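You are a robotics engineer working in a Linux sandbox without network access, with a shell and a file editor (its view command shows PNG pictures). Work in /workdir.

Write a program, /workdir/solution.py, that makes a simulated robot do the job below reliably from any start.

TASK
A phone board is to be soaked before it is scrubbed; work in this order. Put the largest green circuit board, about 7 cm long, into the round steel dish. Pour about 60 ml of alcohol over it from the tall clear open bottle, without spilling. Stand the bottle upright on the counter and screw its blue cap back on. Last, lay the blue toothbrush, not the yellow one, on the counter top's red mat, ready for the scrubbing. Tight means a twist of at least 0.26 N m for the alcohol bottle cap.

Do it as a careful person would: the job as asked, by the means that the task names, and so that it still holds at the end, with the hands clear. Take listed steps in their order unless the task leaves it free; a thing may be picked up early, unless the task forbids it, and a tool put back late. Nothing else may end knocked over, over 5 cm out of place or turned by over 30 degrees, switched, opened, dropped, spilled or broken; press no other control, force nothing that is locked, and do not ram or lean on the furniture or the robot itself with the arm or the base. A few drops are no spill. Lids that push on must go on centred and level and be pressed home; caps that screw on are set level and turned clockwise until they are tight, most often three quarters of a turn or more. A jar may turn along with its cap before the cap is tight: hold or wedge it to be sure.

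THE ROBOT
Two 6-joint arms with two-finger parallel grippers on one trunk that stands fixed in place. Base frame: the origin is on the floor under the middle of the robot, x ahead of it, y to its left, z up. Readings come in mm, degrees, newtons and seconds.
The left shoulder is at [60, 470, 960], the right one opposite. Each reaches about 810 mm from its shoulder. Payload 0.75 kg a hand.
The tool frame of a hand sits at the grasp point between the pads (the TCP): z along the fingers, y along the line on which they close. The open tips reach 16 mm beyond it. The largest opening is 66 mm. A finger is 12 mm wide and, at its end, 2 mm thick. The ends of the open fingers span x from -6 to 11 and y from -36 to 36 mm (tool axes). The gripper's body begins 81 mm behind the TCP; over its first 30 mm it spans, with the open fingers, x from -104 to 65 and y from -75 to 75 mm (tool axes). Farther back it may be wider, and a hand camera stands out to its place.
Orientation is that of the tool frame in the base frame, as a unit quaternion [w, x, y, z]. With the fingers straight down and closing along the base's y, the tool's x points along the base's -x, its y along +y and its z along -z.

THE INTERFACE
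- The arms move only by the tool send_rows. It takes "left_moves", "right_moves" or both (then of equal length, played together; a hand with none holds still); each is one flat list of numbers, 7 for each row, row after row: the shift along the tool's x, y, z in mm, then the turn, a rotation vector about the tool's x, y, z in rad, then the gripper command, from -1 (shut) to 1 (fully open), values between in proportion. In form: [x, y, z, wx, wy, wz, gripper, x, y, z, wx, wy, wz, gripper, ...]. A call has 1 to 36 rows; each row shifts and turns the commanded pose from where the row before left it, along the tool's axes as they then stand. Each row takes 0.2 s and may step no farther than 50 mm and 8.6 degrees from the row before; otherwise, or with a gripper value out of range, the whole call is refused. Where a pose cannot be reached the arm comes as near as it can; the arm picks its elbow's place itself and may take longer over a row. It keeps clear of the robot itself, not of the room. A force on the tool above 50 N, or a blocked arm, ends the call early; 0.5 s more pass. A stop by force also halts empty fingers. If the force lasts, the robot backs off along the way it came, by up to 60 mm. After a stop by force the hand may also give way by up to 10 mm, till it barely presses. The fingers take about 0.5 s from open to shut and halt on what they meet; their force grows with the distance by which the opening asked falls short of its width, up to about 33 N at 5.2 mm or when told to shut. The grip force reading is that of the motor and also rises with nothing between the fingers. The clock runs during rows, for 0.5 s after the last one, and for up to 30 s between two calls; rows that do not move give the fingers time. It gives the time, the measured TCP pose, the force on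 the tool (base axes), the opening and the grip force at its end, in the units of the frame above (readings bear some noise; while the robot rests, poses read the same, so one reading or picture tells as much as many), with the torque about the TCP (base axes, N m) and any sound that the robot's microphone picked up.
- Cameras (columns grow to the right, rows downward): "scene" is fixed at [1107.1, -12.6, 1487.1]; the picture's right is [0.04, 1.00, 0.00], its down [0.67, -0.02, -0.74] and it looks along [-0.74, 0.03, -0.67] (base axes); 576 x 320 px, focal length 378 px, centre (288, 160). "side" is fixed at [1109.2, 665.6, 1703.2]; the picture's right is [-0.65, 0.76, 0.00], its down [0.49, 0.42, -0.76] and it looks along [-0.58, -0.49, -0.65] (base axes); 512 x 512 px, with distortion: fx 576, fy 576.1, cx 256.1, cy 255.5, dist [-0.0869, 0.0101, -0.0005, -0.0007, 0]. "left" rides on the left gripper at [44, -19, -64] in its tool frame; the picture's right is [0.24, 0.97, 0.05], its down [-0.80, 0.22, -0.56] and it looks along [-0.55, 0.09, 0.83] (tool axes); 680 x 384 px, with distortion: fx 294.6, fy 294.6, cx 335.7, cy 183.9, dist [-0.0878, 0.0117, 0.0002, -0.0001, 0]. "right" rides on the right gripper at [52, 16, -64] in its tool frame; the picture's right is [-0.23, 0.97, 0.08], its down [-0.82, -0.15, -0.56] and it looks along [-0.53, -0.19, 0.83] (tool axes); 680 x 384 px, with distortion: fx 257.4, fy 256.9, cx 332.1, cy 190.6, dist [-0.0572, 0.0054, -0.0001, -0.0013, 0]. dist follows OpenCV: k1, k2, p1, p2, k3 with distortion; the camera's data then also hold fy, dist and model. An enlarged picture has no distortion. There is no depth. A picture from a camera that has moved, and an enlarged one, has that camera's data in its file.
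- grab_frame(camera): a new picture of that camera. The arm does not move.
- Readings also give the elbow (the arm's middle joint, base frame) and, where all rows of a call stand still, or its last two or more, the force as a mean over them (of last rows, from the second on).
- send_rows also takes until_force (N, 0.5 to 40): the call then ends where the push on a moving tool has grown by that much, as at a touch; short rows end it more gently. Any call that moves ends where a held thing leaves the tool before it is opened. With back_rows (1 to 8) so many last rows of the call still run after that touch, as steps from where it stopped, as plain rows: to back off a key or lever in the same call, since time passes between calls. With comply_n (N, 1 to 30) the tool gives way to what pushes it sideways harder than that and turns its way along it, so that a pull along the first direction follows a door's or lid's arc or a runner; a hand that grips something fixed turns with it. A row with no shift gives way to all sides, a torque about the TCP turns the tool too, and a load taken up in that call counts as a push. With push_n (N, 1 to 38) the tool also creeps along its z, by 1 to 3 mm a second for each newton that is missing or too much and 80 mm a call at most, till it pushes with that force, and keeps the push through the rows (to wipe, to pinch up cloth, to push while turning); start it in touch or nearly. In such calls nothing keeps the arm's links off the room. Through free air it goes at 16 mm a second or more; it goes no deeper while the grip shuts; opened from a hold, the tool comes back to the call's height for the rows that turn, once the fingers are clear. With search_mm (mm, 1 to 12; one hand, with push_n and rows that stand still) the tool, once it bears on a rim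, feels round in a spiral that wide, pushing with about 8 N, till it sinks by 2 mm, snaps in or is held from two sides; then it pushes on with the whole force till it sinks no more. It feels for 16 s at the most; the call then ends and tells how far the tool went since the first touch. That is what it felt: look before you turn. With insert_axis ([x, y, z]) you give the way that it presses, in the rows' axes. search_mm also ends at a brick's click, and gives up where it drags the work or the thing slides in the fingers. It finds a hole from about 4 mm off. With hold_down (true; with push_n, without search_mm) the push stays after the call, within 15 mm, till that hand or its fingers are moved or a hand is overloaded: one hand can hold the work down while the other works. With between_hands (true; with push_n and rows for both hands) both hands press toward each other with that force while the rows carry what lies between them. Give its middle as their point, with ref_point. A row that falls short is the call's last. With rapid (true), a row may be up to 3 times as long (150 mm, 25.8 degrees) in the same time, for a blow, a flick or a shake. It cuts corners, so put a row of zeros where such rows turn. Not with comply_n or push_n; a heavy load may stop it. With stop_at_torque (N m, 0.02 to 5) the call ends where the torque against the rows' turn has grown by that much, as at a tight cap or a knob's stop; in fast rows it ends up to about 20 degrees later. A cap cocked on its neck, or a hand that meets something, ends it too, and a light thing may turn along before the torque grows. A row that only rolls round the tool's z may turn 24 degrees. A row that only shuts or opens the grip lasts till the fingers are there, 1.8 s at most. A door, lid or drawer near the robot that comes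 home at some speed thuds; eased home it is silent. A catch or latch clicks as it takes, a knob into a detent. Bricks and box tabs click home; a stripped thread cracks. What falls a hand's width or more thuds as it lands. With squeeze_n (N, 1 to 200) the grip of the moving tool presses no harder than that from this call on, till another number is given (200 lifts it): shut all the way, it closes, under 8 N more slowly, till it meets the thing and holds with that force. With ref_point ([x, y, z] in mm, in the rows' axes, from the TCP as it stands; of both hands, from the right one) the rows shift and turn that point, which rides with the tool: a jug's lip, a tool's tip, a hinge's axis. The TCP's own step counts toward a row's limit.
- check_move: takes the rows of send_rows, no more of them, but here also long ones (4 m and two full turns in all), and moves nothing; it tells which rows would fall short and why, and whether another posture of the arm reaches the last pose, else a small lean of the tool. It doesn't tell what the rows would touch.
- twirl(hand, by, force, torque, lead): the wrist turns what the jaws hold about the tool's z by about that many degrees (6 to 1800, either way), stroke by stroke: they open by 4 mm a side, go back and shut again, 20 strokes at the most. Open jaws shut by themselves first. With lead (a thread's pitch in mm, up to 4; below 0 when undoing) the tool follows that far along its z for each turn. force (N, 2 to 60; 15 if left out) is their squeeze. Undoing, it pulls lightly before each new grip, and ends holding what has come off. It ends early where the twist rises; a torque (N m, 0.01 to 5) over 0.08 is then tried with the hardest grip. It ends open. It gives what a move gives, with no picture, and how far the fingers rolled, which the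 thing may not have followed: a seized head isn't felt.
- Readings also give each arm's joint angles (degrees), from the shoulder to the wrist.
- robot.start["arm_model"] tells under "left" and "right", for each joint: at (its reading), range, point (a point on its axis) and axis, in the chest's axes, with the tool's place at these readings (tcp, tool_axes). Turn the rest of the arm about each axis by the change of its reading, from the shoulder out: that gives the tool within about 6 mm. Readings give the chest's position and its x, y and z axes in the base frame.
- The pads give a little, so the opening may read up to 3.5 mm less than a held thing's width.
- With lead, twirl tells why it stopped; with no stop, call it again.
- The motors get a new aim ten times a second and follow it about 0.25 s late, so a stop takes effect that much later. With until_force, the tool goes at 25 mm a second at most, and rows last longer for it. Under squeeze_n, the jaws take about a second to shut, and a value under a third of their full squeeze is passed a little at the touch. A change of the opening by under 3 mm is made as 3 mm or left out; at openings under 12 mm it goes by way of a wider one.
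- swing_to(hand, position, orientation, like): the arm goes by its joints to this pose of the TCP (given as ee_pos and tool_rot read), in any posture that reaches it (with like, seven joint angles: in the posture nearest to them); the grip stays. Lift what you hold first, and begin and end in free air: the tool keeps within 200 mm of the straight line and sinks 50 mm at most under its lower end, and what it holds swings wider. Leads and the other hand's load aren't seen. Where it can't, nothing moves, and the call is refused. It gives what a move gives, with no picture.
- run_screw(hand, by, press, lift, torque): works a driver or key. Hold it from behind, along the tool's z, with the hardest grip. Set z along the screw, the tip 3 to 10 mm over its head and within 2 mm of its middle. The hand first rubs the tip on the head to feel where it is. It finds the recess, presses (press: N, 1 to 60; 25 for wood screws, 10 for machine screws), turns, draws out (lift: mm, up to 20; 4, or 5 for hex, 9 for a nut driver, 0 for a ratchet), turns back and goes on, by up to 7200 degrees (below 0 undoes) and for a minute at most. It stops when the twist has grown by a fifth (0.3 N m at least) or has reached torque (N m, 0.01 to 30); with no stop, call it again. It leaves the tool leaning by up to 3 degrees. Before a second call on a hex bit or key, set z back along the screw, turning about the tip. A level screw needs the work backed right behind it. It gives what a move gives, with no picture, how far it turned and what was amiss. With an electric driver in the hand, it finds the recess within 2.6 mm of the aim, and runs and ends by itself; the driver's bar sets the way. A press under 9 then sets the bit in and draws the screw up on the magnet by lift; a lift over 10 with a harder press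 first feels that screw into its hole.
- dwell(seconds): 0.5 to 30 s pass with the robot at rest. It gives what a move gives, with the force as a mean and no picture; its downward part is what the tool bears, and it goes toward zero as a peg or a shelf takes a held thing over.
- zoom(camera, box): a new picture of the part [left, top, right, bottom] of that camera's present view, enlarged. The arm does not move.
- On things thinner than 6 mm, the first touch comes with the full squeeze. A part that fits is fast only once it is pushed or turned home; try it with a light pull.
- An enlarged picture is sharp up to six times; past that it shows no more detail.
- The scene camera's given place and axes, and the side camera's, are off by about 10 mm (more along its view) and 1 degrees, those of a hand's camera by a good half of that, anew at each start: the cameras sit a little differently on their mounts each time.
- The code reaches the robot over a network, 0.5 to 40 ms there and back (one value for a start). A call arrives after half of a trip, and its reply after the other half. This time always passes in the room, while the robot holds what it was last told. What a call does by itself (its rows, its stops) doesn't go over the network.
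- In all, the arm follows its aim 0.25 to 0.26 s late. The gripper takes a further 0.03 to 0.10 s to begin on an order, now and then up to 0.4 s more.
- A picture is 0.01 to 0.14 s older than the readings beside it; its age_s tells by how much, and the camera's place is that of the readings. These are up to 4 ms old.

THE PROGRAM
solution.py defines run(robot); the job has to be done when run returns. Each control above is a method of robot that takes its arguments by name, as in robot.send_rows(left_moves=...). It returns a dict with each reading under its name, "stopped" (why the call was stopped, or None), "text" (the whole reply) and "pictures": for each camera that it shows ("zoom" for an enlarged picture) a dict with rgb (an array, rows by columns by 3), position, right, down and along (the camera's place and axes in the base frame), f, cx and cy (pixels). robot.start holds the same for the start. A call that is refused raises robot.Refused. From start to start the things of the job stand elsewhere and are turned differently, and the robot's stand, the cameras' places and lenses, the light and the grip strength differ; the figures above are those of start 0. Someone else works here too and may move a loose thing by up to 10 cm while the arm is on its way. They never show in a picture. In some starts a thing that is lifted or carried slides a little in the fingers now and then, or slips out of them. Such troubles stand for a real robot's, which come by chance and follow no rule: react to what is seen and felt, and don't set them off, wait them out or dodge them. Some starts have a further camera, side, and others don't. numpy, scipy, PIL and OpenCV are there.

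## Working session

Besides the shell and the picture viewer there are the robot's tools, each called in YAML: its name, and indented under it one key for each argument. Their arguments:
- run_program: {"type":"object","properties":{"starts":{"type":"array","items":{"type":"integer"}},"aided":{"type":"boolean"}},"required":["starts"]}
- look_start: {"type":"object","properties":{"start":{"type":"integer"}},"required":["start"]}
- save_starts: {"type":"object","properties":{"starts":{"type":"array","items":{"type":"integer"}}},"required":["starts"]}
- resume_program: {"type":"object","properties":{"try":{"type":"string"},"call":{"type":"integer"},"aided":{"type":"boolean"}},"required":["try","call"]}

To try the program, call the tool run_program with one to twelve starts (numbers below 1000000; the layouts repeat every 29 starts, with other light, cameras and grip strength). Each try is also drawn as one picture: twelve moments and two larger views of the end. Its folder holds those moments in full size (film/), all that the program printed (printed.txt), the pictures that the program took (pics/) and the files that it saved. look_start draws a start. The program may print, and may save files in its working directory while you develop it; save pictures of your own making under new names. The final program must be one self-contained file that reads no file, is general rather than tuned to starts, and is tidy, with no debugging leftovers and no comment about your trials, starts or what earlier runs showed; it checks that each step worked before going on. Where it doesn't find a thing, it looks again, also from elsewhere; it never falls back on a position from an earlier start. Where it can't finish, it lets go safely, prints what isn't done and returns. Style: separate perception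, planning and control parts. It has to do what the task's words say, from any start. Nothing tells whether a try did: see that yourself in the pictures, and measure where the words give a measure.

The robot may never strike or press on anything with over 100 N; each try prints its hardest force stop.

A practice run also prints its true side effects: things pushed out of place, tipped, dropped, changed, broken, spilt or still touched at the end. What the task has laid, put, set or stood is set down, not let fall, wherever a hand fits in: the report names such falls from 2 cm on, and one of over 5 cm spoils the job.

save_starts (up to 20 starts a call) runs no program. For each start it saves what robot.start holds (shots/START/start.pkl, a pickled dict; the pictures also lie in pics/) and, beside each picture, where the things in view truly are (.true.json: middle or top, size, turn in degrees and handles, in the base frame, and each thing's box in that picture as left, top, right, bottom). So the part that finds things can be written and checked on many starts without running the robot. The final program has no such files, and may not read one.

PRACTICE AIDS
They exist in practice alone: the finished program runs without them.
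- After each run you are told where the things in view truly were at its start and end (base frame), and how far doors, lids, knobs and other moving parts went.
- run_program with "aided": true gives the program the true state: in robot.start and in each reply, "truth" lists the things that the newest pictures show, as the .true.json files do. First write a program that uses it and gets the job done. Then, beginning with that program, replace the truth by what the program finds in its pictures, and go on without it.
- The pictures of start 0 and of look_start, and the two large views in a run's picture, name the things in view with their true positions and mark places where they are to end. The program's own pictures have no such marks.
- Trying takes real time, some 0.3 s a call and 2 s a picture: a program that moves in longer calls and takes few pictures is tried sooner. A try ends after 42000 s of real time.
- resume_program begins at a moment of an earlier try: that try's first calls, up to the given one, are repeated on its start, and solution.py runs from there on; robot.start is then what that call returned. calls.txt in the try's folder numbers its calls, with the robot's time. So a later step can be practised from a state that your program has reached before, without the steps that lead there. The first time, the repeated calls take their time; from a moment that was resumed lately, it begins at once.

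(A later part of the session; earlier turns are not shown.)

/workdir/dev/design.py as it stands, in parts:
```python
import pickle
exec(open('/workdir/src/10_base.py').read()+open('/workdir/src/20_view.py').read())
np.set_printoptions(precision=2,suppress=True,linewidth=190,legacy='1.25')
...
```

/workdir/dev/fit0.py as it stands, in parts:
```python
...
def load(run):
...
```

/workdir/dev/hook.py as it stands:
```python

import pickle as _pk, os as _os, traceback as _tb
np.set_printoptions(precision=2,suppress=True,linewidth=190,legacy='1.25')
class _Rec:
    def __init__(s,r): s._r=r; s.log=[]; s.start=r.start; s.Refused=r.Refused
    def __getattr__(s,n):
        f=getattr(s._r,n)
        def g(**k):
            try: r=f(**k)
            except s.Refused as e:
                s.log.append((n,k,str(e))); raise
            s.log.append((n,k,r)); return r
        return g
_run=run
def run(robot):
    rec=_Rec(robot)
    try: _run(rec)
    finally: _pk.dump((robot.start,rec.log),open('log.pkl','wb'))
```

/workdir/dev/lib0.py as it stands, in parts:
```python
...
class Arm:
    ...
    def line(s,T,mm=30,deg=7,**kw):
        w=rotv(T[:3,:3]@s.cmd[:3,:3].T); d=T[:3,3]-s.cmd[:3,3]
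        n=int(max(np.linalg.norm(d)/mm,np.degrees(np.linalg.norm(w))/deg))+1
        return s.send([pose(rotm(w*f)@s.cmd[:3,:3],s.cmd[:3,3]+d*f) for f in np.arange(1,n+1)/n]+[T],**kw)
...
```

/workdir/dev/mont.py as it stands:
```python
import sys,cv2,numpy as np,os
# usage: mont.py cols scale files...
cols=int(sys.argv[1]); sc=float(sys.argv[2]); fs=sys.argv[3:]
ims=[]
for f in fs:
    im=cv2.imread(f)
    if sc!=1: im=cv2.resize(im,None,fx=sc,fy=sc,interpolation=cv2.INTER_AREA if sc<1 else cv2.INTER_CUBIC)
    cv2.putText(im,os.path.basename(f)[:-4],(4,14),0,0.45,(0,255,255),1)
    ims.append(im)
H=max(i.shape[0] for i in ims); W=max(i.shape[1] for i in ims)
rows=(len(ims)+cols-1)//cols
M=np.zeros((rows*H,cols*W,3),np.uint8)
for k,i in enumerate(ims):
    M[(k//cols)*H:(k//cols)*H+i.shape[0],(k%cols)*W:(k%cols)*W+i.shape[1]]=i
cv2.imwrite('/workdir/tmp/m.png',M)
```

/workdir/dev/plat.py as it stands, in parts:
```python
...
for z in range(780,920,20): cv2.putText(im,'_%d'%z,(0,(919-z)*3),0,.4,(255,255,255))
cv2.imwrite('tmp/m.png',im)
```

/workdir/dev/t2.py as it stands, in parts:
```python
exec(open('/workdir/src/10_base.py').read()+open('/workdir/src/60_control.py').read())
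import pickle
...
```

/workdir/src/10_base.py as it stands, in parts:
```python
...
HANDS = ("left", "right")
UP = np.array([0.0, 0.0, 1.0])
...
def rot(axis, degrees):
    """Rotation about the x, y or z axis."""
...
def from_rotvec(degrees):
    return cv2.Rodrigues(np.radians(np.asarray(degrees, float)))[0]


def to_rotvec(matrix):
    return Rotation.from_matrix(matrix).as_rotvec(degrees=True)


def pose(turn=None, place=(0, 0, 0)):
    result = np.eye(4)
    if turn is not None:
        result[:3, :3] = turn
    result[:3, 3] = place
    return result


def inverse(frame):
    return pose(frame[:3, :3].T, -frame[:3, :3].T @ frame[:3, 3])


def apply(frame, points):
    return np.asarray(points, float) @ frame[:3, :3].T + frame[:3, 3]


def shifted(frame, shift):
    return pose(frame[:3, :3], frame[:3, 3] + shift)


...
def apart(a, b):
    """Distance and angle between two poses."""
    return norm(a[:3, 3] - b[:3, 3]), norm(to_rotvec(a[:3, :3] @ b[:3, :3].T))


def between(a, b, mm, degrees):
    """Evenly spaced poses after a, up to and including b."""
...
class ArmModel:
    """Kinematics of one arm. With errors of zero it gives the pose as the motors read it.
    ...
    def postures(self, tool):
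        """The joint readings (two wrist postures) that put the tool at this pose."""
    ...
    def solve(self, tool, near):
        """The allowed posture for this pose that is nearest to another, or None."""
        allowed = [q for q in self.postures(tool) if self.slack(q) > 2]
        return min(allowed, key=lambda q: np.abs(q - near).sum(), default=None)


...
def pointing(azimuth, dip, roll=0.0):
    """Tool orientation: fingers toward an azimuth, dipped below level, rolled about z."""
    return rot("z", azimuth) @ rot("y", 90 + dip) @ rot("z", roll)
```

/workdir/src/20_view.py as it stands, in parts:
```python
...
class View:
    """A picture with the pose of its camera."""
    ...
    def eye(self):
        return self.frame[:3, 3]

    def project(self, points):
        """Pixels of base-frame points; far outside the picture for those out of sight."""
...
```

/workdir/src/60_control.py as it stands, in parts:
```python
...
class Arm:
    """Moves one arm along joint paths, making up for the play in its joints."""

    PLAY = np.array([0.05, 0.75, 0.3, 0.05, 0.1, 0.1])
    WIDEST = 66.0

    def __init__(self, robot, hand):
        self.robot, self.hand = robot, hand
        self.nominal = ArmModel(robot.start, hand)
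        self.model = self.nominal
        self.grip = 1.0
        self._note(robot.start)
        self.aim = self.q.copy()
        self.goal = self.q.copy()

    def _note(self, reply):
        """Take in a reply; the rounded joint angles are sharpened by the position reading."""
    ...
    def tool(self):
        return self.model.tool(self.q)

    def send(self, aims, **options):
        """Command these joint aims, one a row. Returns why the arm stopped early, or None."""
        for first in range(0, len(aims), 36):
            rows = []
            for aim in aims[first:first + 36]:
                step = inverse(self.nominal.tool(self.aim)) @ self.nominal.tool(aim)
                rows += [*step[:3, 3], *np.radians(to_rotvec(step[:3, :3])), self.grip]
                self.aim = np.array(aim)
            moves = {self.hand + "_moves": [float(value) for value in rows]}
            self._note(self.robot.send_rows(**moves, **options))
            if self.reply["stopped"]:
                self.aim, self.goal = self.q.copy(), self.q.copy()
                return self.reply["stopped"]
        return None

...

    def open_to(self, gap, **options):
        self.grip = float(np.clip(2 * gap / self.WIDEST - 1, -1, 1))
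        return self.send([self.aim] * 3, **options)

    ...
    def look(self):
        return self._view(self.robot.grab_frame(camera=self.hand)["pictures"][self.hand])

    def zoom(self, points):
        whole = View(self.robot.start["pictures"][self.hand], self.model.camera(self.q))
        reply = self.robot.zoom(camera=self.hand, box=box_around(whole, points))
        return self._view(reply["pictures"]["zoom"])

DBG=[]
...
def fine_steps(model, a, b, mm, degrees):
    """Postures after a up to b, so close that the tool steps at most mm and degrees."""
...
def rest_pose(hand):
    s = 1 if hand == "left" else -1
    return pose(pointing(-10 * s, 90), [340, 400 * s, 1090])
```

```bash
cd /workdir && head -32 runs/005_start22/printed.txt | cut -c1-220; cat > dev/t3.py <<'EOF'
import pickle
exec(open('/workdir/src/10_base.py').read()+open('/workdir/src/20_view.py').read())
ims=[]
for roll,ax in ((0,0),(90,1)):
    rgb,F,f,c,T=pickle.load(open('runs/005_start22/hand%d.pkl'%roll,'rb')); v=View(dict(rgb=rgb,f=f[0],cx=c[0]+.5,cy=c[1]+.5),F)
    print(apply(inverse(T),v.eye))
    a,z=np.meshgrid(np.arange(-130,130,.5),np.arange(-230,40,.5)); P=np.zeros(a.shape+(3,)); P[...,ax]=a; P[...,2]=z
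    u=v.project(apply(T,P)).astype(np.float32); im=cv2.remap((255*(rgb[...,::-1]/255)**.55).astype(np.uint8),u,None,1)
    for g in range(-120,121,20): cv2.line(im,((g+130)*2,0),((g+130)*2,540),(0,160,0) if g else (0,0,255)); cv2.putText(im,str(g),((g+130)*2,535),0,.35,(0,0,255))
    for g in range(-220,21,20): cv2.line(im,(0,(g+230)*2),(520,(g+230)*2),(0,160,0) if g else (0,0,255)); cv2.putText(im,str(g),(0,(g+230)*2),0,.35,(0,0,255))
    ims.append(im)
cv2.imwrite('tmp/m.png',np.hstack(ims))
EOF
python3 dev/t3.py
```

```text
[[-0.07 -0.64  0.06  0.11  0.12 -1.58  0.    0.05 -0.   -0.05  0.2   0.94 -8.25  0.28 -0.49 -0.32  0.24 -0.2  -0.58  0.01  0.13  0.02 -0.  ]
 [ 0.08 -0.19 -0.25 -0.16  0.48  0.14  0.01  0.06  0.13  0.11  4.45 -4.02 11.67 -0.06 -0.18 -0.18 -0.24  0.2   0.58  0.05 -0.12  0.65 -0.59]] [[0.13 0.07 0.11 0.01 0.02 0.4  0.   0.02 0.03 0.05 0.37 0.25 0.27 0.04 0.25 0
 [0.13 0.08 0.12 0.01 0.02 0.4  0.   0.03 0.04 0.05 0.39 0.26 0.29 0.03 0.24 0.32 1.48 1.18 1.2  0.07 0.07 0.41 0.38]] 0.22972081962771196 299
zhist [ 0  1  0  2  4  5  7  8  1  8 15 25]
gap 0.0
settle [(2.2, 0.6), (0.4, 0.2)]
23 [-1.44  0.09 22.83] 17.03861342116636 [0.6, -0.3, 5.6]
20 [-0.62 -0.43 20.97] 14.282498494876677 [1.7, -1.1, 6.6]
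17 [-0.38 -0.78 17.91] 11.392141540791954 [-0.9, 0.1, 8.4]
14 [-0.24 -0.76 17.81] 8.453144406235765 [-1.3, 1.6, 15.2]
11 [-0.03 -0.7  17.71] 5.493887139720982 [-3.4, 2.3, 25.0]
8 [ 0.16 -0.58 17.5 ] 2.5246356202708284 [-3.3, 2.9, 35.9]
5 [ 0.23 -0.36 17.51] -0.4503738309106211 [-5.8, 2.9, 41.5]
STOP stopped in row 2 (left hand): the force on the tool passed its limit at 62 N (the readings are from after the stop); the commanded pose is now the measured one
2 [-0.28 -0.79 17.96] 17.962035103131484 [-3.5, 0.0, 2.8]
settle [(7.3, 0.62), (1.1, 0.57), (1.4, 0.21), (0.5, 0.33), (0.6, 0.32), (0.6, 0.21)]
settle [(5.4, 0.65), (1.0, 0.13), (0.2, 0.13)]
settle [(4.6, 0.48), (1.4, 0.32), (2.0, 0.26), (0.6, 0.29)]
settle [(5.2, 0.69), (1.8, 0.24), (2.0, 0.38), (2.3, 0.31), (1.2, 0.12), (1.4, 0.2), (0.5, 0.1)]
settle [(6.2, 0.62), (0.5, 0.23)]
20 20.1
33 33.0
50 50.2
66 66.0
gap 0.0
settle [(3.6, 0.71), (2.1, 0.47), (1.9, 0.3), (0.8, 0.33), (0.7, 0.27)]
23 [ 1.74  1.3  25.58] 20.781040856558093 [-4.7, -3.8, 4.5]
20 [ 1.88  1.56 21.77] 16.022310790845722 [-1.7, -1.2, 5.0]
17 [ 2.52  2.09 19.67] 12.359295882133893 [-4.5, -4.6, 8.1]
14 [ 2.6   2.01 19.67] 9.065472705775846 [-5.4, -4.4, 17.5]
11 [ 2.7   2.05 19.62] 5.910653955542671 [-3.8, -3.3, 24.5]
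8 [ 2.98  1.91 19.51] 2.8173815853338056 [-2.0, -1.5, 35.7]
[   0.34392706 -308.91714209 -109.61784467]
[-3.10400835e+02 -5.18378027e-02 -9.99359069e+01]
```

View /workdir/tmp/m.png

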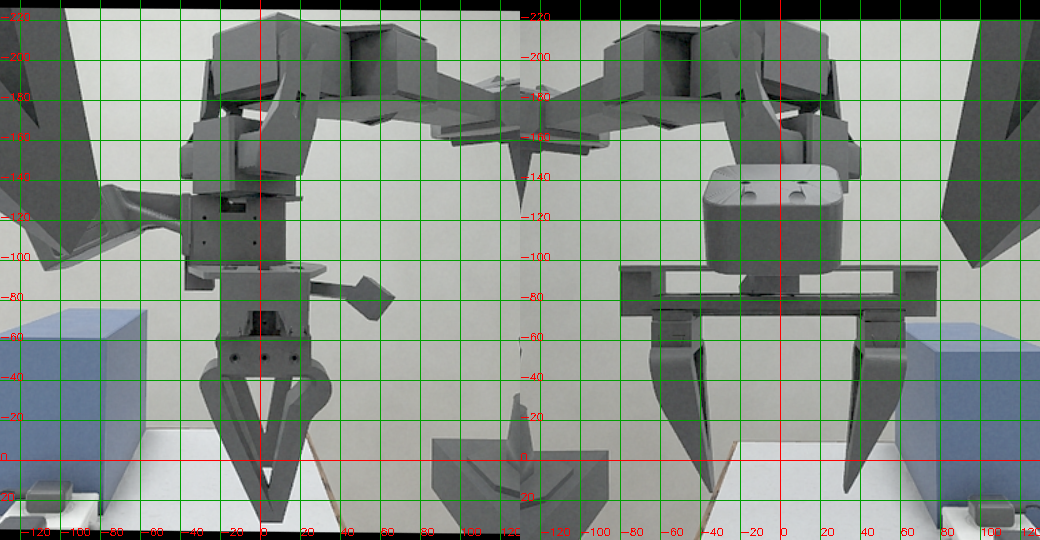

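```bash
cd /workdir && cat > dev/t4.py <<'EOF'
import pickle,sys
exec(open('/workdir/src/10_base.py').read())
np.set_printoptions(precision=2,suppress=True,linewidth=190,legacy='1.25',floatmode='fixed',sign=' ')
st,log=pickle.load(open(sys.argv[1]+'/log.pkl','rb')); h=sys.argv[2]; lo,hi=int(sys.argv[3]),int(sys.argv[4])
def rp(r):
    return pose(Rotation.from_quat(r[h+'_tool_rot'],scalar_first=True).as_matrix(),r[h+'_ee_pos'])
m=ArmModel(st,h); C=rp(st)
for i,(n,k,r) in enumerate(log,1):
    if isinstance(r,str) or h+'_ee_pos' not in r: continue
    if n=='swing_to' and k['hand']==h: C=pose(Rotation.from_quat(k['orientation'],scalar_first=True).as_matrix(),k['position'])
    elif n=='send_rows' and h+'_moves' in k:
        for row in np.reshape(k[h+'_moves'],(-1,7)): C=C@pose(from_rotvec(np.degrees(row[3:6])),row[:3])
    elif n!='dwell': continue
    if r['stopped']: C=rp(r)
    q=np.array(r[h+'_joint angles'])[m.MOVING]; a=min(m.postures(C),key=lambda x:abs(x-q).sum(),default=q)
    extra=[l for l in r['text'].split('\n') if not l.startswith(('t:','left_','right_','chest','left joints','right joints','stops so'))]
    if lo<=i<=hi: print(i,'aim',a[:5],'lead',a-q,(C-rp(r))[:3,3].round(1),r[h+'_ft_force'],*extra)
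EOF
python3 dev/t4.py runs/005_start22 left 148 175;  python3 dev/t4.py runs/005_start22 right 125 140
```

```text
153 aim [46.81 29.68 63.97 -0.03 86.85] lead [-0.19 -1.02  0.37  0.37 -0.15  0.19] [-0.90  0.70  7.40] [-13.0, 14.9, -3.2]
154 aim [ 46.65  28.48  64.46   0.14  86.85] lead [-0.35 -2.22  0.96  0.54 -0.15  0.25] [-1.80  3.00 14.90] [-4.5, 3.7, -4.9]
155 aim [ 46.48  27.28  65.00   0.31  86.83] lead [-0.42 -3.32  0.70  0.51  0.03  0.10] [-1.50  4.00 24.90] [17.5, -19.7, 3.0]
156 aim [ 46.38  26.08  64.95   0.31  87.00] lead [-0.22 -3.72  0.75  0.41 -0.20  0.06] [-2.20  3.30 28.20] [0.7, -1.5, -7.9]
157 aim [ 46.56  25.41  64.98   0.15  86.85] lead [-0.04 -3.49  0.78  0.15 -0.25  0.14] [-2.90  2.40 25.50] [8.9, -8.1, -2.6]
158 aim [46.76 26.62 64.99 -0.08 86.74] lead [-0.14 -2.28  0.79  0.42  0.04  0.19] [-3.20  2.70 15.20] [11.3, -10.8, 4.7]
159 aim [ 46.65  27.82  65.02   0.16  86.97] lead [-0.15 -1.08  0.62  0.36  0.37  0.25] [-2.80  3.10  5.80] [4.1, -3.4, 7.3]
160 aim [ 46.61  29.02  64.44   0.16  87.30] lead [-0.19 -1.08  0.44  0.36  0.20  0.30] [-1.40  2.40  6.70] [-14.7, 16.0, -5.6]
161 aim [ 46.55  28.13  64.64   0.15  87.06] lead [-0.25 -1.97  0.74  0.35 -0.14  0.15] [-1.10  2.90 12.60] [-4.0, 4.3, -2.1]
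162 aim [ 46.49  27.27  64.91   0.13  86.89] lead [-0.31 -2.83  1.01  0.33 -0.21 -0.11] [-1.60  4.30 18.70] [12.7, -14.2, 4.3]
163 aim [ 46.44  26.39  65.19   0.12  86.81] lead [-0.46 -3.31  0.89  0.42 -0.19 -0.21] [-1.30  4.60 24.00] [17.4, -18.7, 3.5]
167 aim [ 46.44  26.39  65.19   0.12  86.81] lead [-0.36 -3.01  0.49  0.42  0.11 -0.31] [-1.20  3.50 24.00] [2.7, -4.3, -5.7]
168 aim [ 46.41  26.01  64.34   0.20  87.04] lead [-0.19 -3.29  0.04  0.40  0.14  0.21] [-1.60  1.90 28.00] [0.9, -1.3, -8.8]
169 aim [ 46.61  25.75  64.29   0.20  87.13] lead [ 0.01 -3.25  0.39  0.40  0.03  0.58] [-3.20  1.40 25.70] [8.1, -7.5, -3.0]
170 aim [ 46.77  25.75  64.54   0.20  86.91] lead [-0.03 -3.25  0.64  0.50 -0.19  0.15] [-3.00  1.70 24.60] [6.2, -3.8, -3.5]
171 aim [ 46.70  25.73  64.79   0.26  86.81] lead [-0.20 -3.17  0.69  0.56 -0.09 -0.07] [-3.10  2.10 24.00] [17.4, -18.6, 4.2]
172 aim [ 46.62  25.78  64.86   0.35  86.99] lead [-0.28 -3.12  0.66  0.45  0.09  0.23] [-2.60  3.50 23.10] [6.9, -7.8, -2.8]
173 aim [ 46.53  26.98  64.88   0.21  87.06] lead [-0.27 -1.92  0.68  0.51 -0.04  0.04] [-1.60  3.00 12.80] [-1.2, 0.5, -0.9]
174 aim [ 46.46  28.17  64.90   0.28  86.91] lead [-0.34 -0.93  0.70  0.38 -0.19 -0.04] [-1.00  2.60  3.70] [-7.0, 6.6, 1.5]
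125 aim [  38.70   19.84  118.29    0.01   42.13] lead [ 0.20  0.54  0.19 -0.29 -0.47  0.33] [-1.10 -0.30 -4.10] [-1.4, -0.9, 4.4]
126 aim [  38.72    9.72  114.19    0.02   54.94] lead [ 0.12 -1.28 -0.31 -0.28  0.04  0.32] [ 2.90  2.60  9.60] [-0.8, -0.6, -8.6]
127 aim [ 38.68   9.30 114.13  -0.04  54.96] lead [ 0.08 -1.20 -0.37 -0.24 -0.04  0.25] [ 3.40  2.40  9.50] [2.3, 2.4, -6.8]
128 aim [ 38.59   9.27 114.08  -0.03  54.79] lead [-0.01 -1.23 -0.42 -0.23 -0.21  0.13] [ 4.50  2.60  9.90] [-1.7, -1.1, -8.0]
129 aim [ 38.52   9.24 114.03  -0.03  54.75] lead [-0.08 -1.26 -0.47 -0.23  0.05  0.08] [ 4.50  2.00  9.80] [0.7, 1.1, -7.8]
130 aim [ 38.53   4.94 109.73  -0.01  64.16] lead [ 0.13 -1.06 -0.97 -0.31  0.66  0.28] [  3.10   2.30  11.30] [-0.6, 0.0, -10.5]
131 aim [ 38.62   4.72 109.14  -0.09  64.68] lead [ 0.22 -1.18 -0.66 -0.39  0.18  0.41] [  3.10   2.50  10.50] [-1.9, -0.6, -10.0]
132 aim [ 38.70   4.60 109.70  -0.17  64.22] lead [ 0.20 -1.10 -0.10 -0.27 -0.08  0.42] [ 0.90  1.40  7.10] [10.2, 6.8, -1.8]
133 aim [  38.72    5.80  110.18    0.00   64.04] lead [ 0.22  0.10  0.28 -0.30 -0.06  0.45] [-1.80 -0.50 -2.30] [6.7, 5.3, 4.5]
134 aim [ 38.75   6.13 110.24  -0.06  64.07] lead [ 0.25  0.43  0.04 -0.36  0.07  0.48] [-1.10 -0.10 -3.30] [6.9, 5.2, 5.1]
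135 aim [ 38.78   6.19 109.89  -0.12  64.18] lead [ 0.18  0.49 -0.31 -0.12  0.18  0.21] [ 0.20  0.70 -1.90] [-1.9, -3.6, 1.8]
136 aim [  38.61    6.24  109.72    0.08   64.29] lead [ 0.11  0.54 -0.48  0.08 -0.01  0.06] [ 1.50  1.90 -1.20] [-12.2, -8.1, -3.7]
137 aim [  38.59    6.28  109.53    0.23   64.03] lead [ 0.09  0.58 -0.67 -0.17 -0.17  0.23] [ 3.00  2.40 -1.00] [-8.1, -4.8, -0.1]
138 aim [  38.60    6.34  109.36    0.08   63.98] lead [ 0.20  0.64 -0.64 -0.32 -0.22  0.50] [ 2.90  2.60 -1.40] [-10.7, -6.5, -0.7]
139 aim [  38.61    1.61  103.75    0.08   73.46] lead [ 0.31 -0.99 -0.85 -0.22  0.36  0.40] [  1.40   2.50  10.70] [-1.2, -0.9, -9.5]
140 aim [ 38.77   1.44 103.25  -0.01  73.73] lead [ 0.47 -0.86 -0.85 -0.31  0.23  0.52] [ 1.20  3.00  9.90] [0.3, -0.2, -6.9]
```

```bash
cd /workdir && python3 - <<'EOF'
s=open('src/60_control.py').read()
a=s.index('    def send(self'); b=s.index('    def open_to')
s=s[:a]+'''    def forget_aim(self):
        """After a stop the robot takes the measured pose of each arm as its command."""
        self.aim, self.goal = self.q.copy(), self.q.copy()

    def send(self, aims, **options):
        """Command these joint aims, one a row. Returns why the arm stopped early, or None."""
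        for first in range(0, len(aims), 36):
            rows = []
            for aim in aims[first:first + 36]:
                step = inverse(self.nominal.tool(self.aim)) @ self.nominal.tool(aim)
                rows += [*step[:3, 3], *np.radians(to_rotvec(step[:3, :3])), self.grip]
                self.aim = np.array(aim)
            moves = {self.hand + "_moves": [float(value) for value in rows]}
            self._note(self.robot.send_rows(**moves, **options))
            if self.reply["stopped"]:
                self.forget_aim()
                self.other.forget_aim()
                return self.reply["stopped"]
        return None

    def follow(self, path, mm=30, degrees=6, **options):
        """Go through the postures of a path, no farther than mm and degrees in a row."""
        aims, lead = [], self.aim - self.goal
        for q in path:
            for goal in fine_steps(self.nominal, self.goal, q, mm, degrees):
                change = goal - self.goal
                wanted = self.bias + np.sign(change) * self.PLAY
                lead = lead + (wanted - lead) * np.minimum(np.abs(change) / 0.3, 0.7)
                aims.append(goal + lead)
                self.goal = goal
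        return self.send(aims + 2 * aims[-1:], **options)

    def settle(self, mm=1.0, degrees=0.35, tries=10):
        """Nudge the aim until the arm stands at its goal. For use in free air."""
        for _ in range(tries):
            distance, angle = apart(self.tool, self.model.tool(self.goal))
            DBG.append((round(distance,1),round(angle,2)))
            if distance < mm and angle < degrees:
                return True
            before = self.q
            miss = np.clip(self.goal - before, -1.5, 1.5)
            way = np.sign(miss) * (np.abs(miss) > 0.05)
            loose = np.maximum(0.75 * self.PLAY - way * (self.aim - before - self.bias), 0)
            self.send([self.aim + 0.7 * miss + way * np.minimum(loose, 1.5 * self.PLAY)] * 3)
            moved = way * (self.q - before) > 0.15
            self.bias += 0.6 * moved * (self.aim - self.q - way * self.PLAY - self.bias)
        return False

'''+s[b:]
s=s.replace("PLAY = np.array([0.05, 0.75, 0.3, 0.05, 0.1, 0.1])","PLAY = np.array([0.05, 0.9, 0.3, 0.08, 0.12, 0.12])")
s=s.replace("""        self.aim = self.q.copy()
        self.goal = self.q.copy()

    def _note""","""        self.other = None
        self.bias = np.zeros(6)
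        self.forget_aim()

    def _note""")
open('src/60_control.py','w').write(s)
EOF
cat > dev/res.py <<'EOF'
def ball(c,r): return np.array(c)+r*np.vstack([np.eye(3),-np.eye(3)])
def go(a,T,**k):
    q=a.model.solve(T,a.q); assert q is not None,T; s=a.follow([q],**k)
    if s: print('STOP',s)
def line(a,T,mm=15,degrees=4,**k):
    q=a.goal; P=[]
    for t in between(a.model.tool(a.goal),T,10,4):
        q=a.model.solve(t,q); assert q is not None,t; P.append(q)
    s=a.follow(P,mm,degrees,**k)
    if s: print('STOP',s)
def fine(a,**k):
    DBG.clear(); a.settle(**k); print('settle',DBG)
def swing(a,q):
    T0=a.nominal.tool(q)
    a._note(a.robot.swing_to(hand=a.hand,position=T0[:3,3].tolist(),orientation=Rotation.from_matrix(T0[:3,:3]).as_quat(scalar_first=True).tolist(),like=np.insert(q,2,0).tolist())); a.aim=q.copy(); a.goal=q.copy()
SAVED=[]
def keep(name,v,**k):
    SAVED.append(dict(name=name,rgb=v.rgb,frame=v.frame,f=v.focal[0],fy=v.focal[1],cx=v.centre[0]+.5,cy=v.centre[1]+.5,dist=v.dist,hand=v.hand,q=v.q,gap=v.gap,**k)); _pk.dump(SAVED,open('views.pkl','wb'))
def tru(robot,n):
    r=robot.grab_frame(camera='scene'); return [o for o in r['truth'] if o['name'] in n]
def spy(a,target,az,el,dist):
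    best=None
    for roll in range(0,360,15):
        for off in (18,):
            C=pose(pointing(az,el,roll),np.array(target)-dist*pointing(az,el)[:,2])@pose(rot('x',-off)); T=C@inverse(a.model.mount)
            q=a.model.solve(T,a.q)
            if q is None or abs(q[4])<15: continue
            c=np.abs(q-a.q).sum()-3*T[2,3]
            if best is None or c<best[0]: best=(c,q)
    print('spy',best[1]); a.follow([best[1]]); a.send([a.aim]*3)
def resume(robot,run0,sync=HANDS):
    st=_pk.load(open(run0+'/log.pkl','rb'))[0]; now=robot.dwell(seconds=0.5); robot.start={**st,**{k:v for k,v in now.items() if k not in('pictures','truth')}}
    arms={h:Arm(robot,h) for h in HANDS}; L,R=arms['left'],arms['right']; L.other=R; R.other=L
    for h,e in zip(HANDS,np.load(run0+'/err.npy')):
        arms[h].model=ArmModel(st,h,e)
        if h in sync: swing(arms[h],arms[h].q)
    return L,R,{o['name']:o for o in st['truth']}
EOF
cat > dev/e2.py <<'EOF'
def run(robot):
    L,R,T=resume(robot,'/workdir/runs/005_start22'); z=T['repair counter']['top'][2]+2
    B=np.r_[T['alcohol bottle']['centre'][:2],z]; D=np.r_[T['steel wash dish']['centre'][:2],z]
    for az,el,d in ((60,60,270),(30,45,260),(100,45,260),(90,20,260)):
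        spy(R,B+74*UP,az,el,d); keep('bottle',R.zoom(ball(B+74*UP,80)))
    keep('neck',R.zoom(ball(B+130*UP,28))); keep('foot',R.zoom(ball(B+20*UP,35)))
    go(R,rest_pose('right'))
    G=pose(pointing(-85,15),B+75*UP); A=shifted(G,-60*pointing(-85,0)[:,2])
    q=L.model.solve(shifted(A,150*UP),L.q); print(q); L.follow([q]); print(L.q)
    line(L,A); fine(L); keep('pre',L.look())
    line(L,G,mm=8); fine(L); keep('at',L.look())
    L.open_to(0,squeeze_n=25); print(L.reply['text']); print(tru(robot,['alcohol bottle']))
    line(L,shifted(G,70*UP)); fine(L); keep('held',L.look()); print(L.tool,tru(robot,['alcohol bottle']))
EOF
cat src/10_base.py src/20_view.py src/60_control.py dev/res.py dev/e2.py dev/hook.py > solution.py; sed -n 50,54p runs/005_start22/calls.txt
```

```text
50 103.0 s send_rows
51 103.0 s grab_frame
52 108.4 s send_rows
53 114.0 s send_rows
54 115.5 s send_rows
```

resume_program:
  try: "005_start22"
  call: 52
  aided: true

```text
start 22: the program ran to its end; ended at 163 s after 39 calls; force stops 0; side effects: alcohol bottle is still touched; picture: runs/006_start22/film.png
truly, at the start (base frame, mm): donor board middle [360.0, 270.0, 778.0], turned 45.0 degrees; steel wash dish middle [419.0, 115.0, 797.0], turned 62.0 degrees; alcohol bottle middle [409.0, -97.0, 850.0], turned 87.0 degrees; repair counter top [655.0, 93.0, 776.0], turned 88.0 degrees; old toothbrush middle [405.0, -370.0, 783.0], turned -180.0 degrees; red heat mat top [580.0, -149.0, 778.0], turned 93.0 degrees; alcohol bottle cap middle [365.0, -184.0, 784.0], turned 62.0 degrees; black glue cap middle [573.0, 94.0, 789.0], turned -92.0 degrees; black glue tube middle [571.0, 49.0, 784.0], turned -92.0 degrees; clear glue cap middle [608.0, 92.0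, 789.0], turned -92.0 degrees; clear glue tube middle [606.0, 47.0, 784.0], turned -92.0 degrees; hex screwdriver middle [651.0, 66.0, 829.0], turned 88.0 degrees; tripoint screwdriver middle [653.0, 47.0, 828.0], turned 88.0 degrees; star screwdriver middle [652.0, 23.0, 829.0], turned 88.0 degrees; cross screwdriver middle [650.0, 1.0, 829.0], turned 88.0 degrees; screen warmer plug middle [617.0, 263.0, 809.0], turned 88.0 degrees
truly, at the end (base frame, mm): donor board middle [360.0, 270.0, 778.0], turned 45.0 degrees; steel wash dish middle [419.0, 115.0, 797.0], turned 62.0 degrees; alcohol bottle middle [410.0, -97.0, 921.0], turned 88.0 degrees; repair counter top [655.0, 93.0, 776.0], turned 88.0 degrees; old toothbrush middle [405.0, -370.0, 783.0], turned -180.0 degrees; red heat mat top [580.0, -149.0, 778.0], turned 93.0 degrees; alcohol bottle cap middle [365.0, -184.0, 784.0], turned 62.0 degrees; black glue tube middle [571.0, 49.0, 784.0], turned -92.0 degrees; cross screwdriver middle [650.0, 1.0, 829.0], turned 88.0 degrees; toothbrush middle [642.0, -146.0, 785.0], turned 94.0 degrees; clear glue tube middle [606.0, 47.0, 784.0], turned -92.0 degrees; black glue cap middle [573.0, 94.0, 789.0], turned -92.0 degrees; star screwdriver middle [652.0, 23.0, 829.0], turned 88.0 degrees; tripoint screwdriver middle [653.0, 47.0, 828.0], turned 88.0 degrees; screwdriver block middle [651.0, 35.0, 796.0], turned 88.0 degrees; hex screwdriver middle [651.0, 66.0, 829.0], turned 88.0 degrees
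truly, parts that move: dispenser dish slides from 0 (shut) to 5 (open) mm: -0 at the start, -0 to -0 on the way, -0 at the end
spy [29.2   7.09 90.34 28.55 73.73  1.6 ]
spy [ 56.6   -5.75 110.62 -10.65  50.42  13.28]
spy [ 23.68  14.24  85.18  26.84  78.49 -99.41]
spy [   5.44   19.33  105.04   56.86   77.81 -103.68]
[  44.03   27.83   91.13  100.76   40.07 -115.35]
[  43.98   29.01   91.5   100.2    39.99 -115.  ]
settle [(17.3, 2.04), (14.3, 1.18), (14.0, 1.25), (6.2, 0.63), (2.3, 0.42), (0.8, 0.17)]
settle [(1.1, 0.1), (0.9, 0.11)]
t: 155.0
left_ee_pos: [408.2, -96.1, 848.5]
left_tool_rot: [0.44, 0.528, 0.595, -0.416]
left_ft_force: [-7.1, 10.4, 7.2]
left_mean force: [-7.62, 9.95, 6.95]
left_wrist_torque: [0.08, -0.05, -0.07]
left_finger_gap: 53.5
left_finger_force: 21.1
left_joint angles: [48.5, 52.0, 0.0, 78.8, 118.0, 40.6, -134.4]
left_elbow: [241.1, 266.1, 1097.9]
right_ee_pos: [342.7, -399.4, 1082.0]
right_tool_rot: [-0.006, -0.089, 0.996, 0.001]
right_ft_force: [0.8, -1.0, -8.2]
right_mean force: [1.14, -0.52, -8.88]
right_wrist_torque: [0.17, -0.33, 0.01]
right_finger_gap: 66.0
right_finger_force: 0.1
right_joint angles: [13.8, -12.3, 0.0, 99.3, 0.3, 93.8, 3.6]
right_elbow: [55.1, -470.9, 1266.0]
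left joints allow a turn about the tool's z of: [40.0, -310.0]
chest position: [0.0, -0.0, 959.9]
chest axes: [[1.0, 0.0, 0.0], [0.0, 1.0, 0.0], [0.0, 0.0, 1.0]]
[{'name': 'alcohol bottle', 'centre': [409.0, -97.0, 850.0], 'size': [58.0, 58.0, 148.0], 'yaw': 88.0, 'tilt': 0, 'foot_top_z': [776.0, 924.0]}]
settle [(13.9, 1.4), (5.1, 0.59), (4.0, 0.55), (2.0, 0.45), (0.7, 0.4), (0.5, 0.22)]
[[ -0.02   1.     0.09 409.39]
 [  0.26   0.09  -0.96 -96.99]
 [ -0.97   0.    -0.26 923.34]
 [  0.     0.     0.     1.  ]] [{'name': 'alcohol bottle', 'centre': [410.0, -97.0, 921.0], 'size': [58.0, 58.0, 148.0], 'yaw': 88.0, 'tilt': 0, 'foot_top_z': [846.0, 995.0]}]
```

```bash
cd /workdir && python3 dev/t4.py runs/006_start22 left 0 175 | cut -c1-200; python3 dev/mont.py 3 0.85 runs/006_start22/pics/*zoom.png $(ls runs/006_start22/pics/*left.png | tail -3); tail -2 runs/006_start22/calls.txt
```

```text
90 163.1 s grab_frame
91 163.1 s grab_frameTraceback (most recent call last):
  File "/workdir/dev/t4.py", line 7, in <module>
    m=ArmModel(st,h); C=rp(st)
  File "<string>", line 126, in __init__
KeyError: 'left'
```

View /workdir/tmp/m.png

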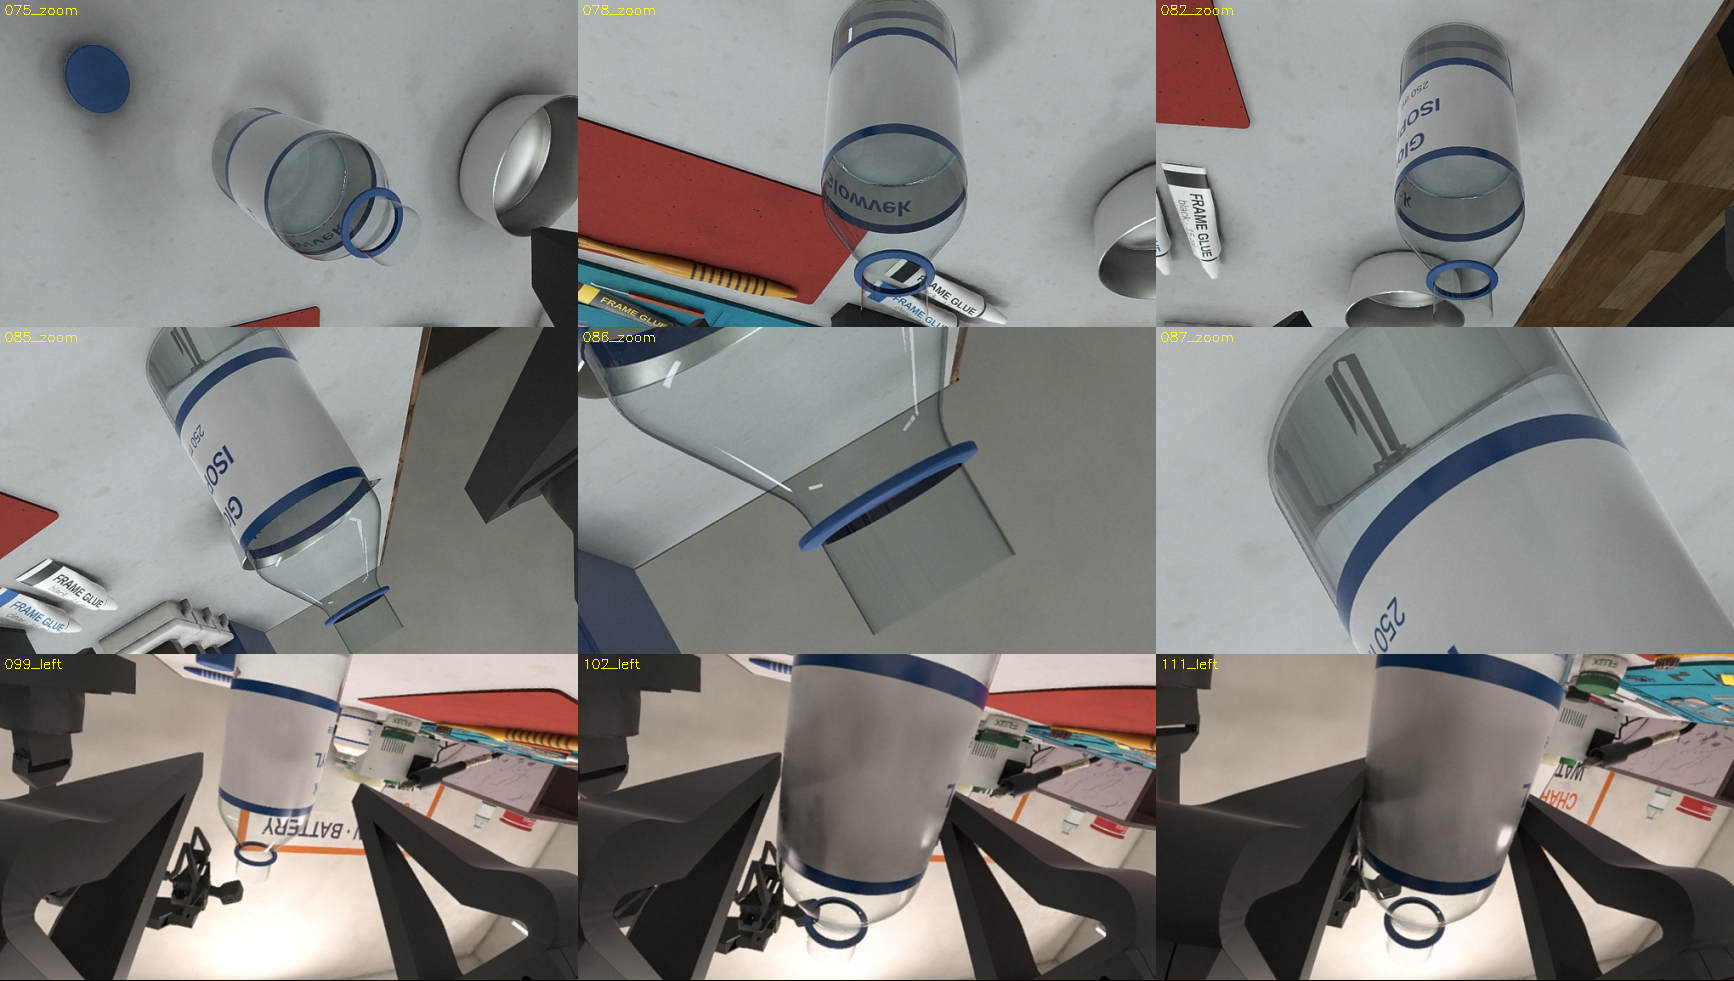

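```bash
cd /workdir && sed -i "s#^m=ArmModel(st,h)#m=ArmModel(pickle.load(open('/workdir/shots/0/start.pkl','rb')),h)#" dev/t4.py && python3 dev/t4.py runs/006_start22 left 0 175 | cut -c1-200; python3 dev/t4.py runs/006_start22 right 0 175 | cut -c1-200
```

```text
1 aim [ 13.07 -13.57  99.24   0.99  93.95] lead [ 0.07 -0.07  0.04 -0.01 -0.05  0.17] [ 0.00  0.00  0.00] [-10.2, 1.9, -8.5]
2 aim [ 13.03 -13.52  99.20   1.02  94.01] lead [ 0.03 -0.02  0.00  0.02  0.01  0.00] [ 0.00  0.10  0.10] [-0.8, 0.0, 4.7]
19 aim [  44.08   28.72   90.84  100.84   39.94] lead [ 0.08 -0.28 -0.66  0.64 -0.06 -0.46] [ 1.60 -2.50  8.70] [-9.9, 11.8, 2.3]
20 aim [  44.04   46.51   92.81  120.36   47.30] lead [ 0.04 -0.39 -0.59  0.26  0.70 -0.33] [ 1.40 -3.40  9.70] [-9.4, 8.4, 8.6]
21 aim [  44.03   45.32   92.63  120.48   47.72] lead [-0.07 -1.58 -0.57  0.18  0.52  0.12] [ 3.90 -4.60 21.60] [-4.8, 5.9, -0.2]
22 aim [  43.98   44.43   92.55  120.47   47.72] lead [-0.12 -2.47 -0.65  0.07  0.52  0.31] [ 5.60 -5.50 31.20] [-2.1, 1.6, -7.6]
23 aim [  43.93   43.54   92.47  120.32   47.71] lead [-0.17 -2.56 -0.73  0.02  0.51  0.23] [ 6.10 -5.10 33.10] [4.7, -5.1, -10.2]
24 aim [  43.87   43.18   92.39  120.31   47.71] lead [-0.13 -2.62 -0.81  0.01  0.51  0.02] [ 6.20 -5.10 33.50] [1.4, -3.1, -10.0]
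25 aim [  43.85   43.06   92.33  120.30   47.69] lead [-0.15 -2.74 -0.77 -0.20  0.29  0.37] [ 6.20 -4.70 33.60] [-2.0, -0.2, -8.0]
27 aim [  48.56   51.59   78.13  117.83   40.59] lead [ 0.16 -0.41 -0.67  0.03 -0.01  0.41] [ 1.20 -3.40  8.60] [-10.6, 13.8, 6.5]
28 aim [  48.62   51.69   78.00  117.86   40.48] lead [ 0.22 -0.31 -0.80  0.06 -0.12  0.22] [ 1.40 -4.00  8.70] [-9.9, 11.7, 7.1]
30 aim [  48.62   51.69   78.00  117.86   40.48] lead [ 0.12 -0.31 -0.80 -0.14 -0.12  0.32] [ 1.30 -4.00  8.70] [-7.1, 10.4, 7.2]
32 aim [  48.63   41.34   79.48  109.35   37.55] lead [ 0.13 -3.36 -0.32 -0.05 -0.05  0.33] [ 1.00 -3.50 40.80] [10.4, -10.1, -10.9]
33 aim [  48.66   40.62   79.22  109.34   37.42] lead [ 0.16 -3.28 -0.58  0.14 -0.08  0.16] [ 1.60 -3.60 41.80] [10.8, -10.8, -11.9]
34 aim [  48.66   40.47   79.00  109.46   37.35] lead [ 0.16 -3.23 -0.90  0.46 -0.15 -0.04] [ 2.20 -4.40 44.00] [2.4, -1.0, -10.7]
35 aim [  48.69   40.45   78.73  109.71   37.31] lead [ 0.19 -3.25 -0.87  0.81 -0.19 -0.50] [ 2.60 -4.60 44.80] [0.5, 0.0, -11.1]
36 aim [  48.71   40.42   78.66  110.04   37.25] lead [ 0.11 -3.28 -0.94 -0.16 -0.15  0.42] [ 1.60 -3.90 44.20] [6.8, -4.0, -9.9]
37 aim [  48.68   40.38   78.61  109.44   37.28] lead [ 0.08 -3.22 -0.99 -0.06  0.08  0.39] [ 1.30 -4.00 43.80] [3.9, -3.5, -11.0]
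1 aim [ 13.10 -13.13  99.15   1.07  94.17] lead [-0.00 -0.03  0.05 -0.03 -0.13  0.00] [ 0.00  0.00  0.00] [-11.8, -3.0, -9.9]
3 aim [ 13.09 -13.06  99.09   1.09  94.28] lead [-0.01 -0.06 -0.01  0.09 -0.02 -0.00] [-0.00  0.20  0.20] [0.5, 0.6, 4.4]
4 aim [ 29.25   8.01  90.02  28.63  73.61] lead [ 0.15  0.21 -1.58  0.33  0.01 -0.03] [ 3.90  4.90  7.60] [-14.5, -9.1, -4.3]
5 aim [ 29.25   8.01  90.02  28.63  73.61] lead [ 0.15  0.21 -1.58  0.33  0.01 -0.03] [ 3.90  4.90  7.60] [-13.6, -9.7, -5.5]
7 aim [ 56.65  -6.63 110.90 -10.73  50.29] lead [ 0.15 -1.83  0.30 -0.43 -0.61  0.20] [-0.90 -0.70 11.90] [8.3, 13.3, 1.9]
8 aim [ 56.65  -6.63 110.90 -10.73  50.29] lead [ 0.15 -1.83  0.30 -0.43 -0.61  0.20] [-0.90 -0.70 11.90] [9.3, 12.5, 2.2]
10 aim [ 23.63  15.16  84.87  26.92  78.61] lead [-0.17  0.06 -1.23  0.52  0.61 -0.33] [ 3.20  1.50  6.80] [-17.6, -6.3, -6.0]
11 aim [ 23.63  15.16  84.87  26.92  78.61] lead [-0.17  0.06 -1.23  0.52  0.61 -0.33] [ 3.10  1.50  6.80] [-17.2, -6.9, -5.9]
13 aim [   5.40   20.25  105.32   56.94   77.70] lead [-0.10 -0.25  0.22  0.44  0.10 -0.11] [ 0.20 -0.10  2.20] [2.1, 1.5, 5.0]
14 aim [   5.40   20.25  105.32   56.94   77.70] lead [-0.10 -0.25  0.22  0.44  0.10 -0.11] [ 0.20 -0.10  2.20] [2.4, 0.6, 4.3]
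18 aim [ 13.98 -13.66  98.39   0.07  94.01] lead [ 0.18 -1.36 -0.91 -0.23  0.21  0.39] [-1.20 -0.30 11.50] [1.2, -0.1, -9.0]
```

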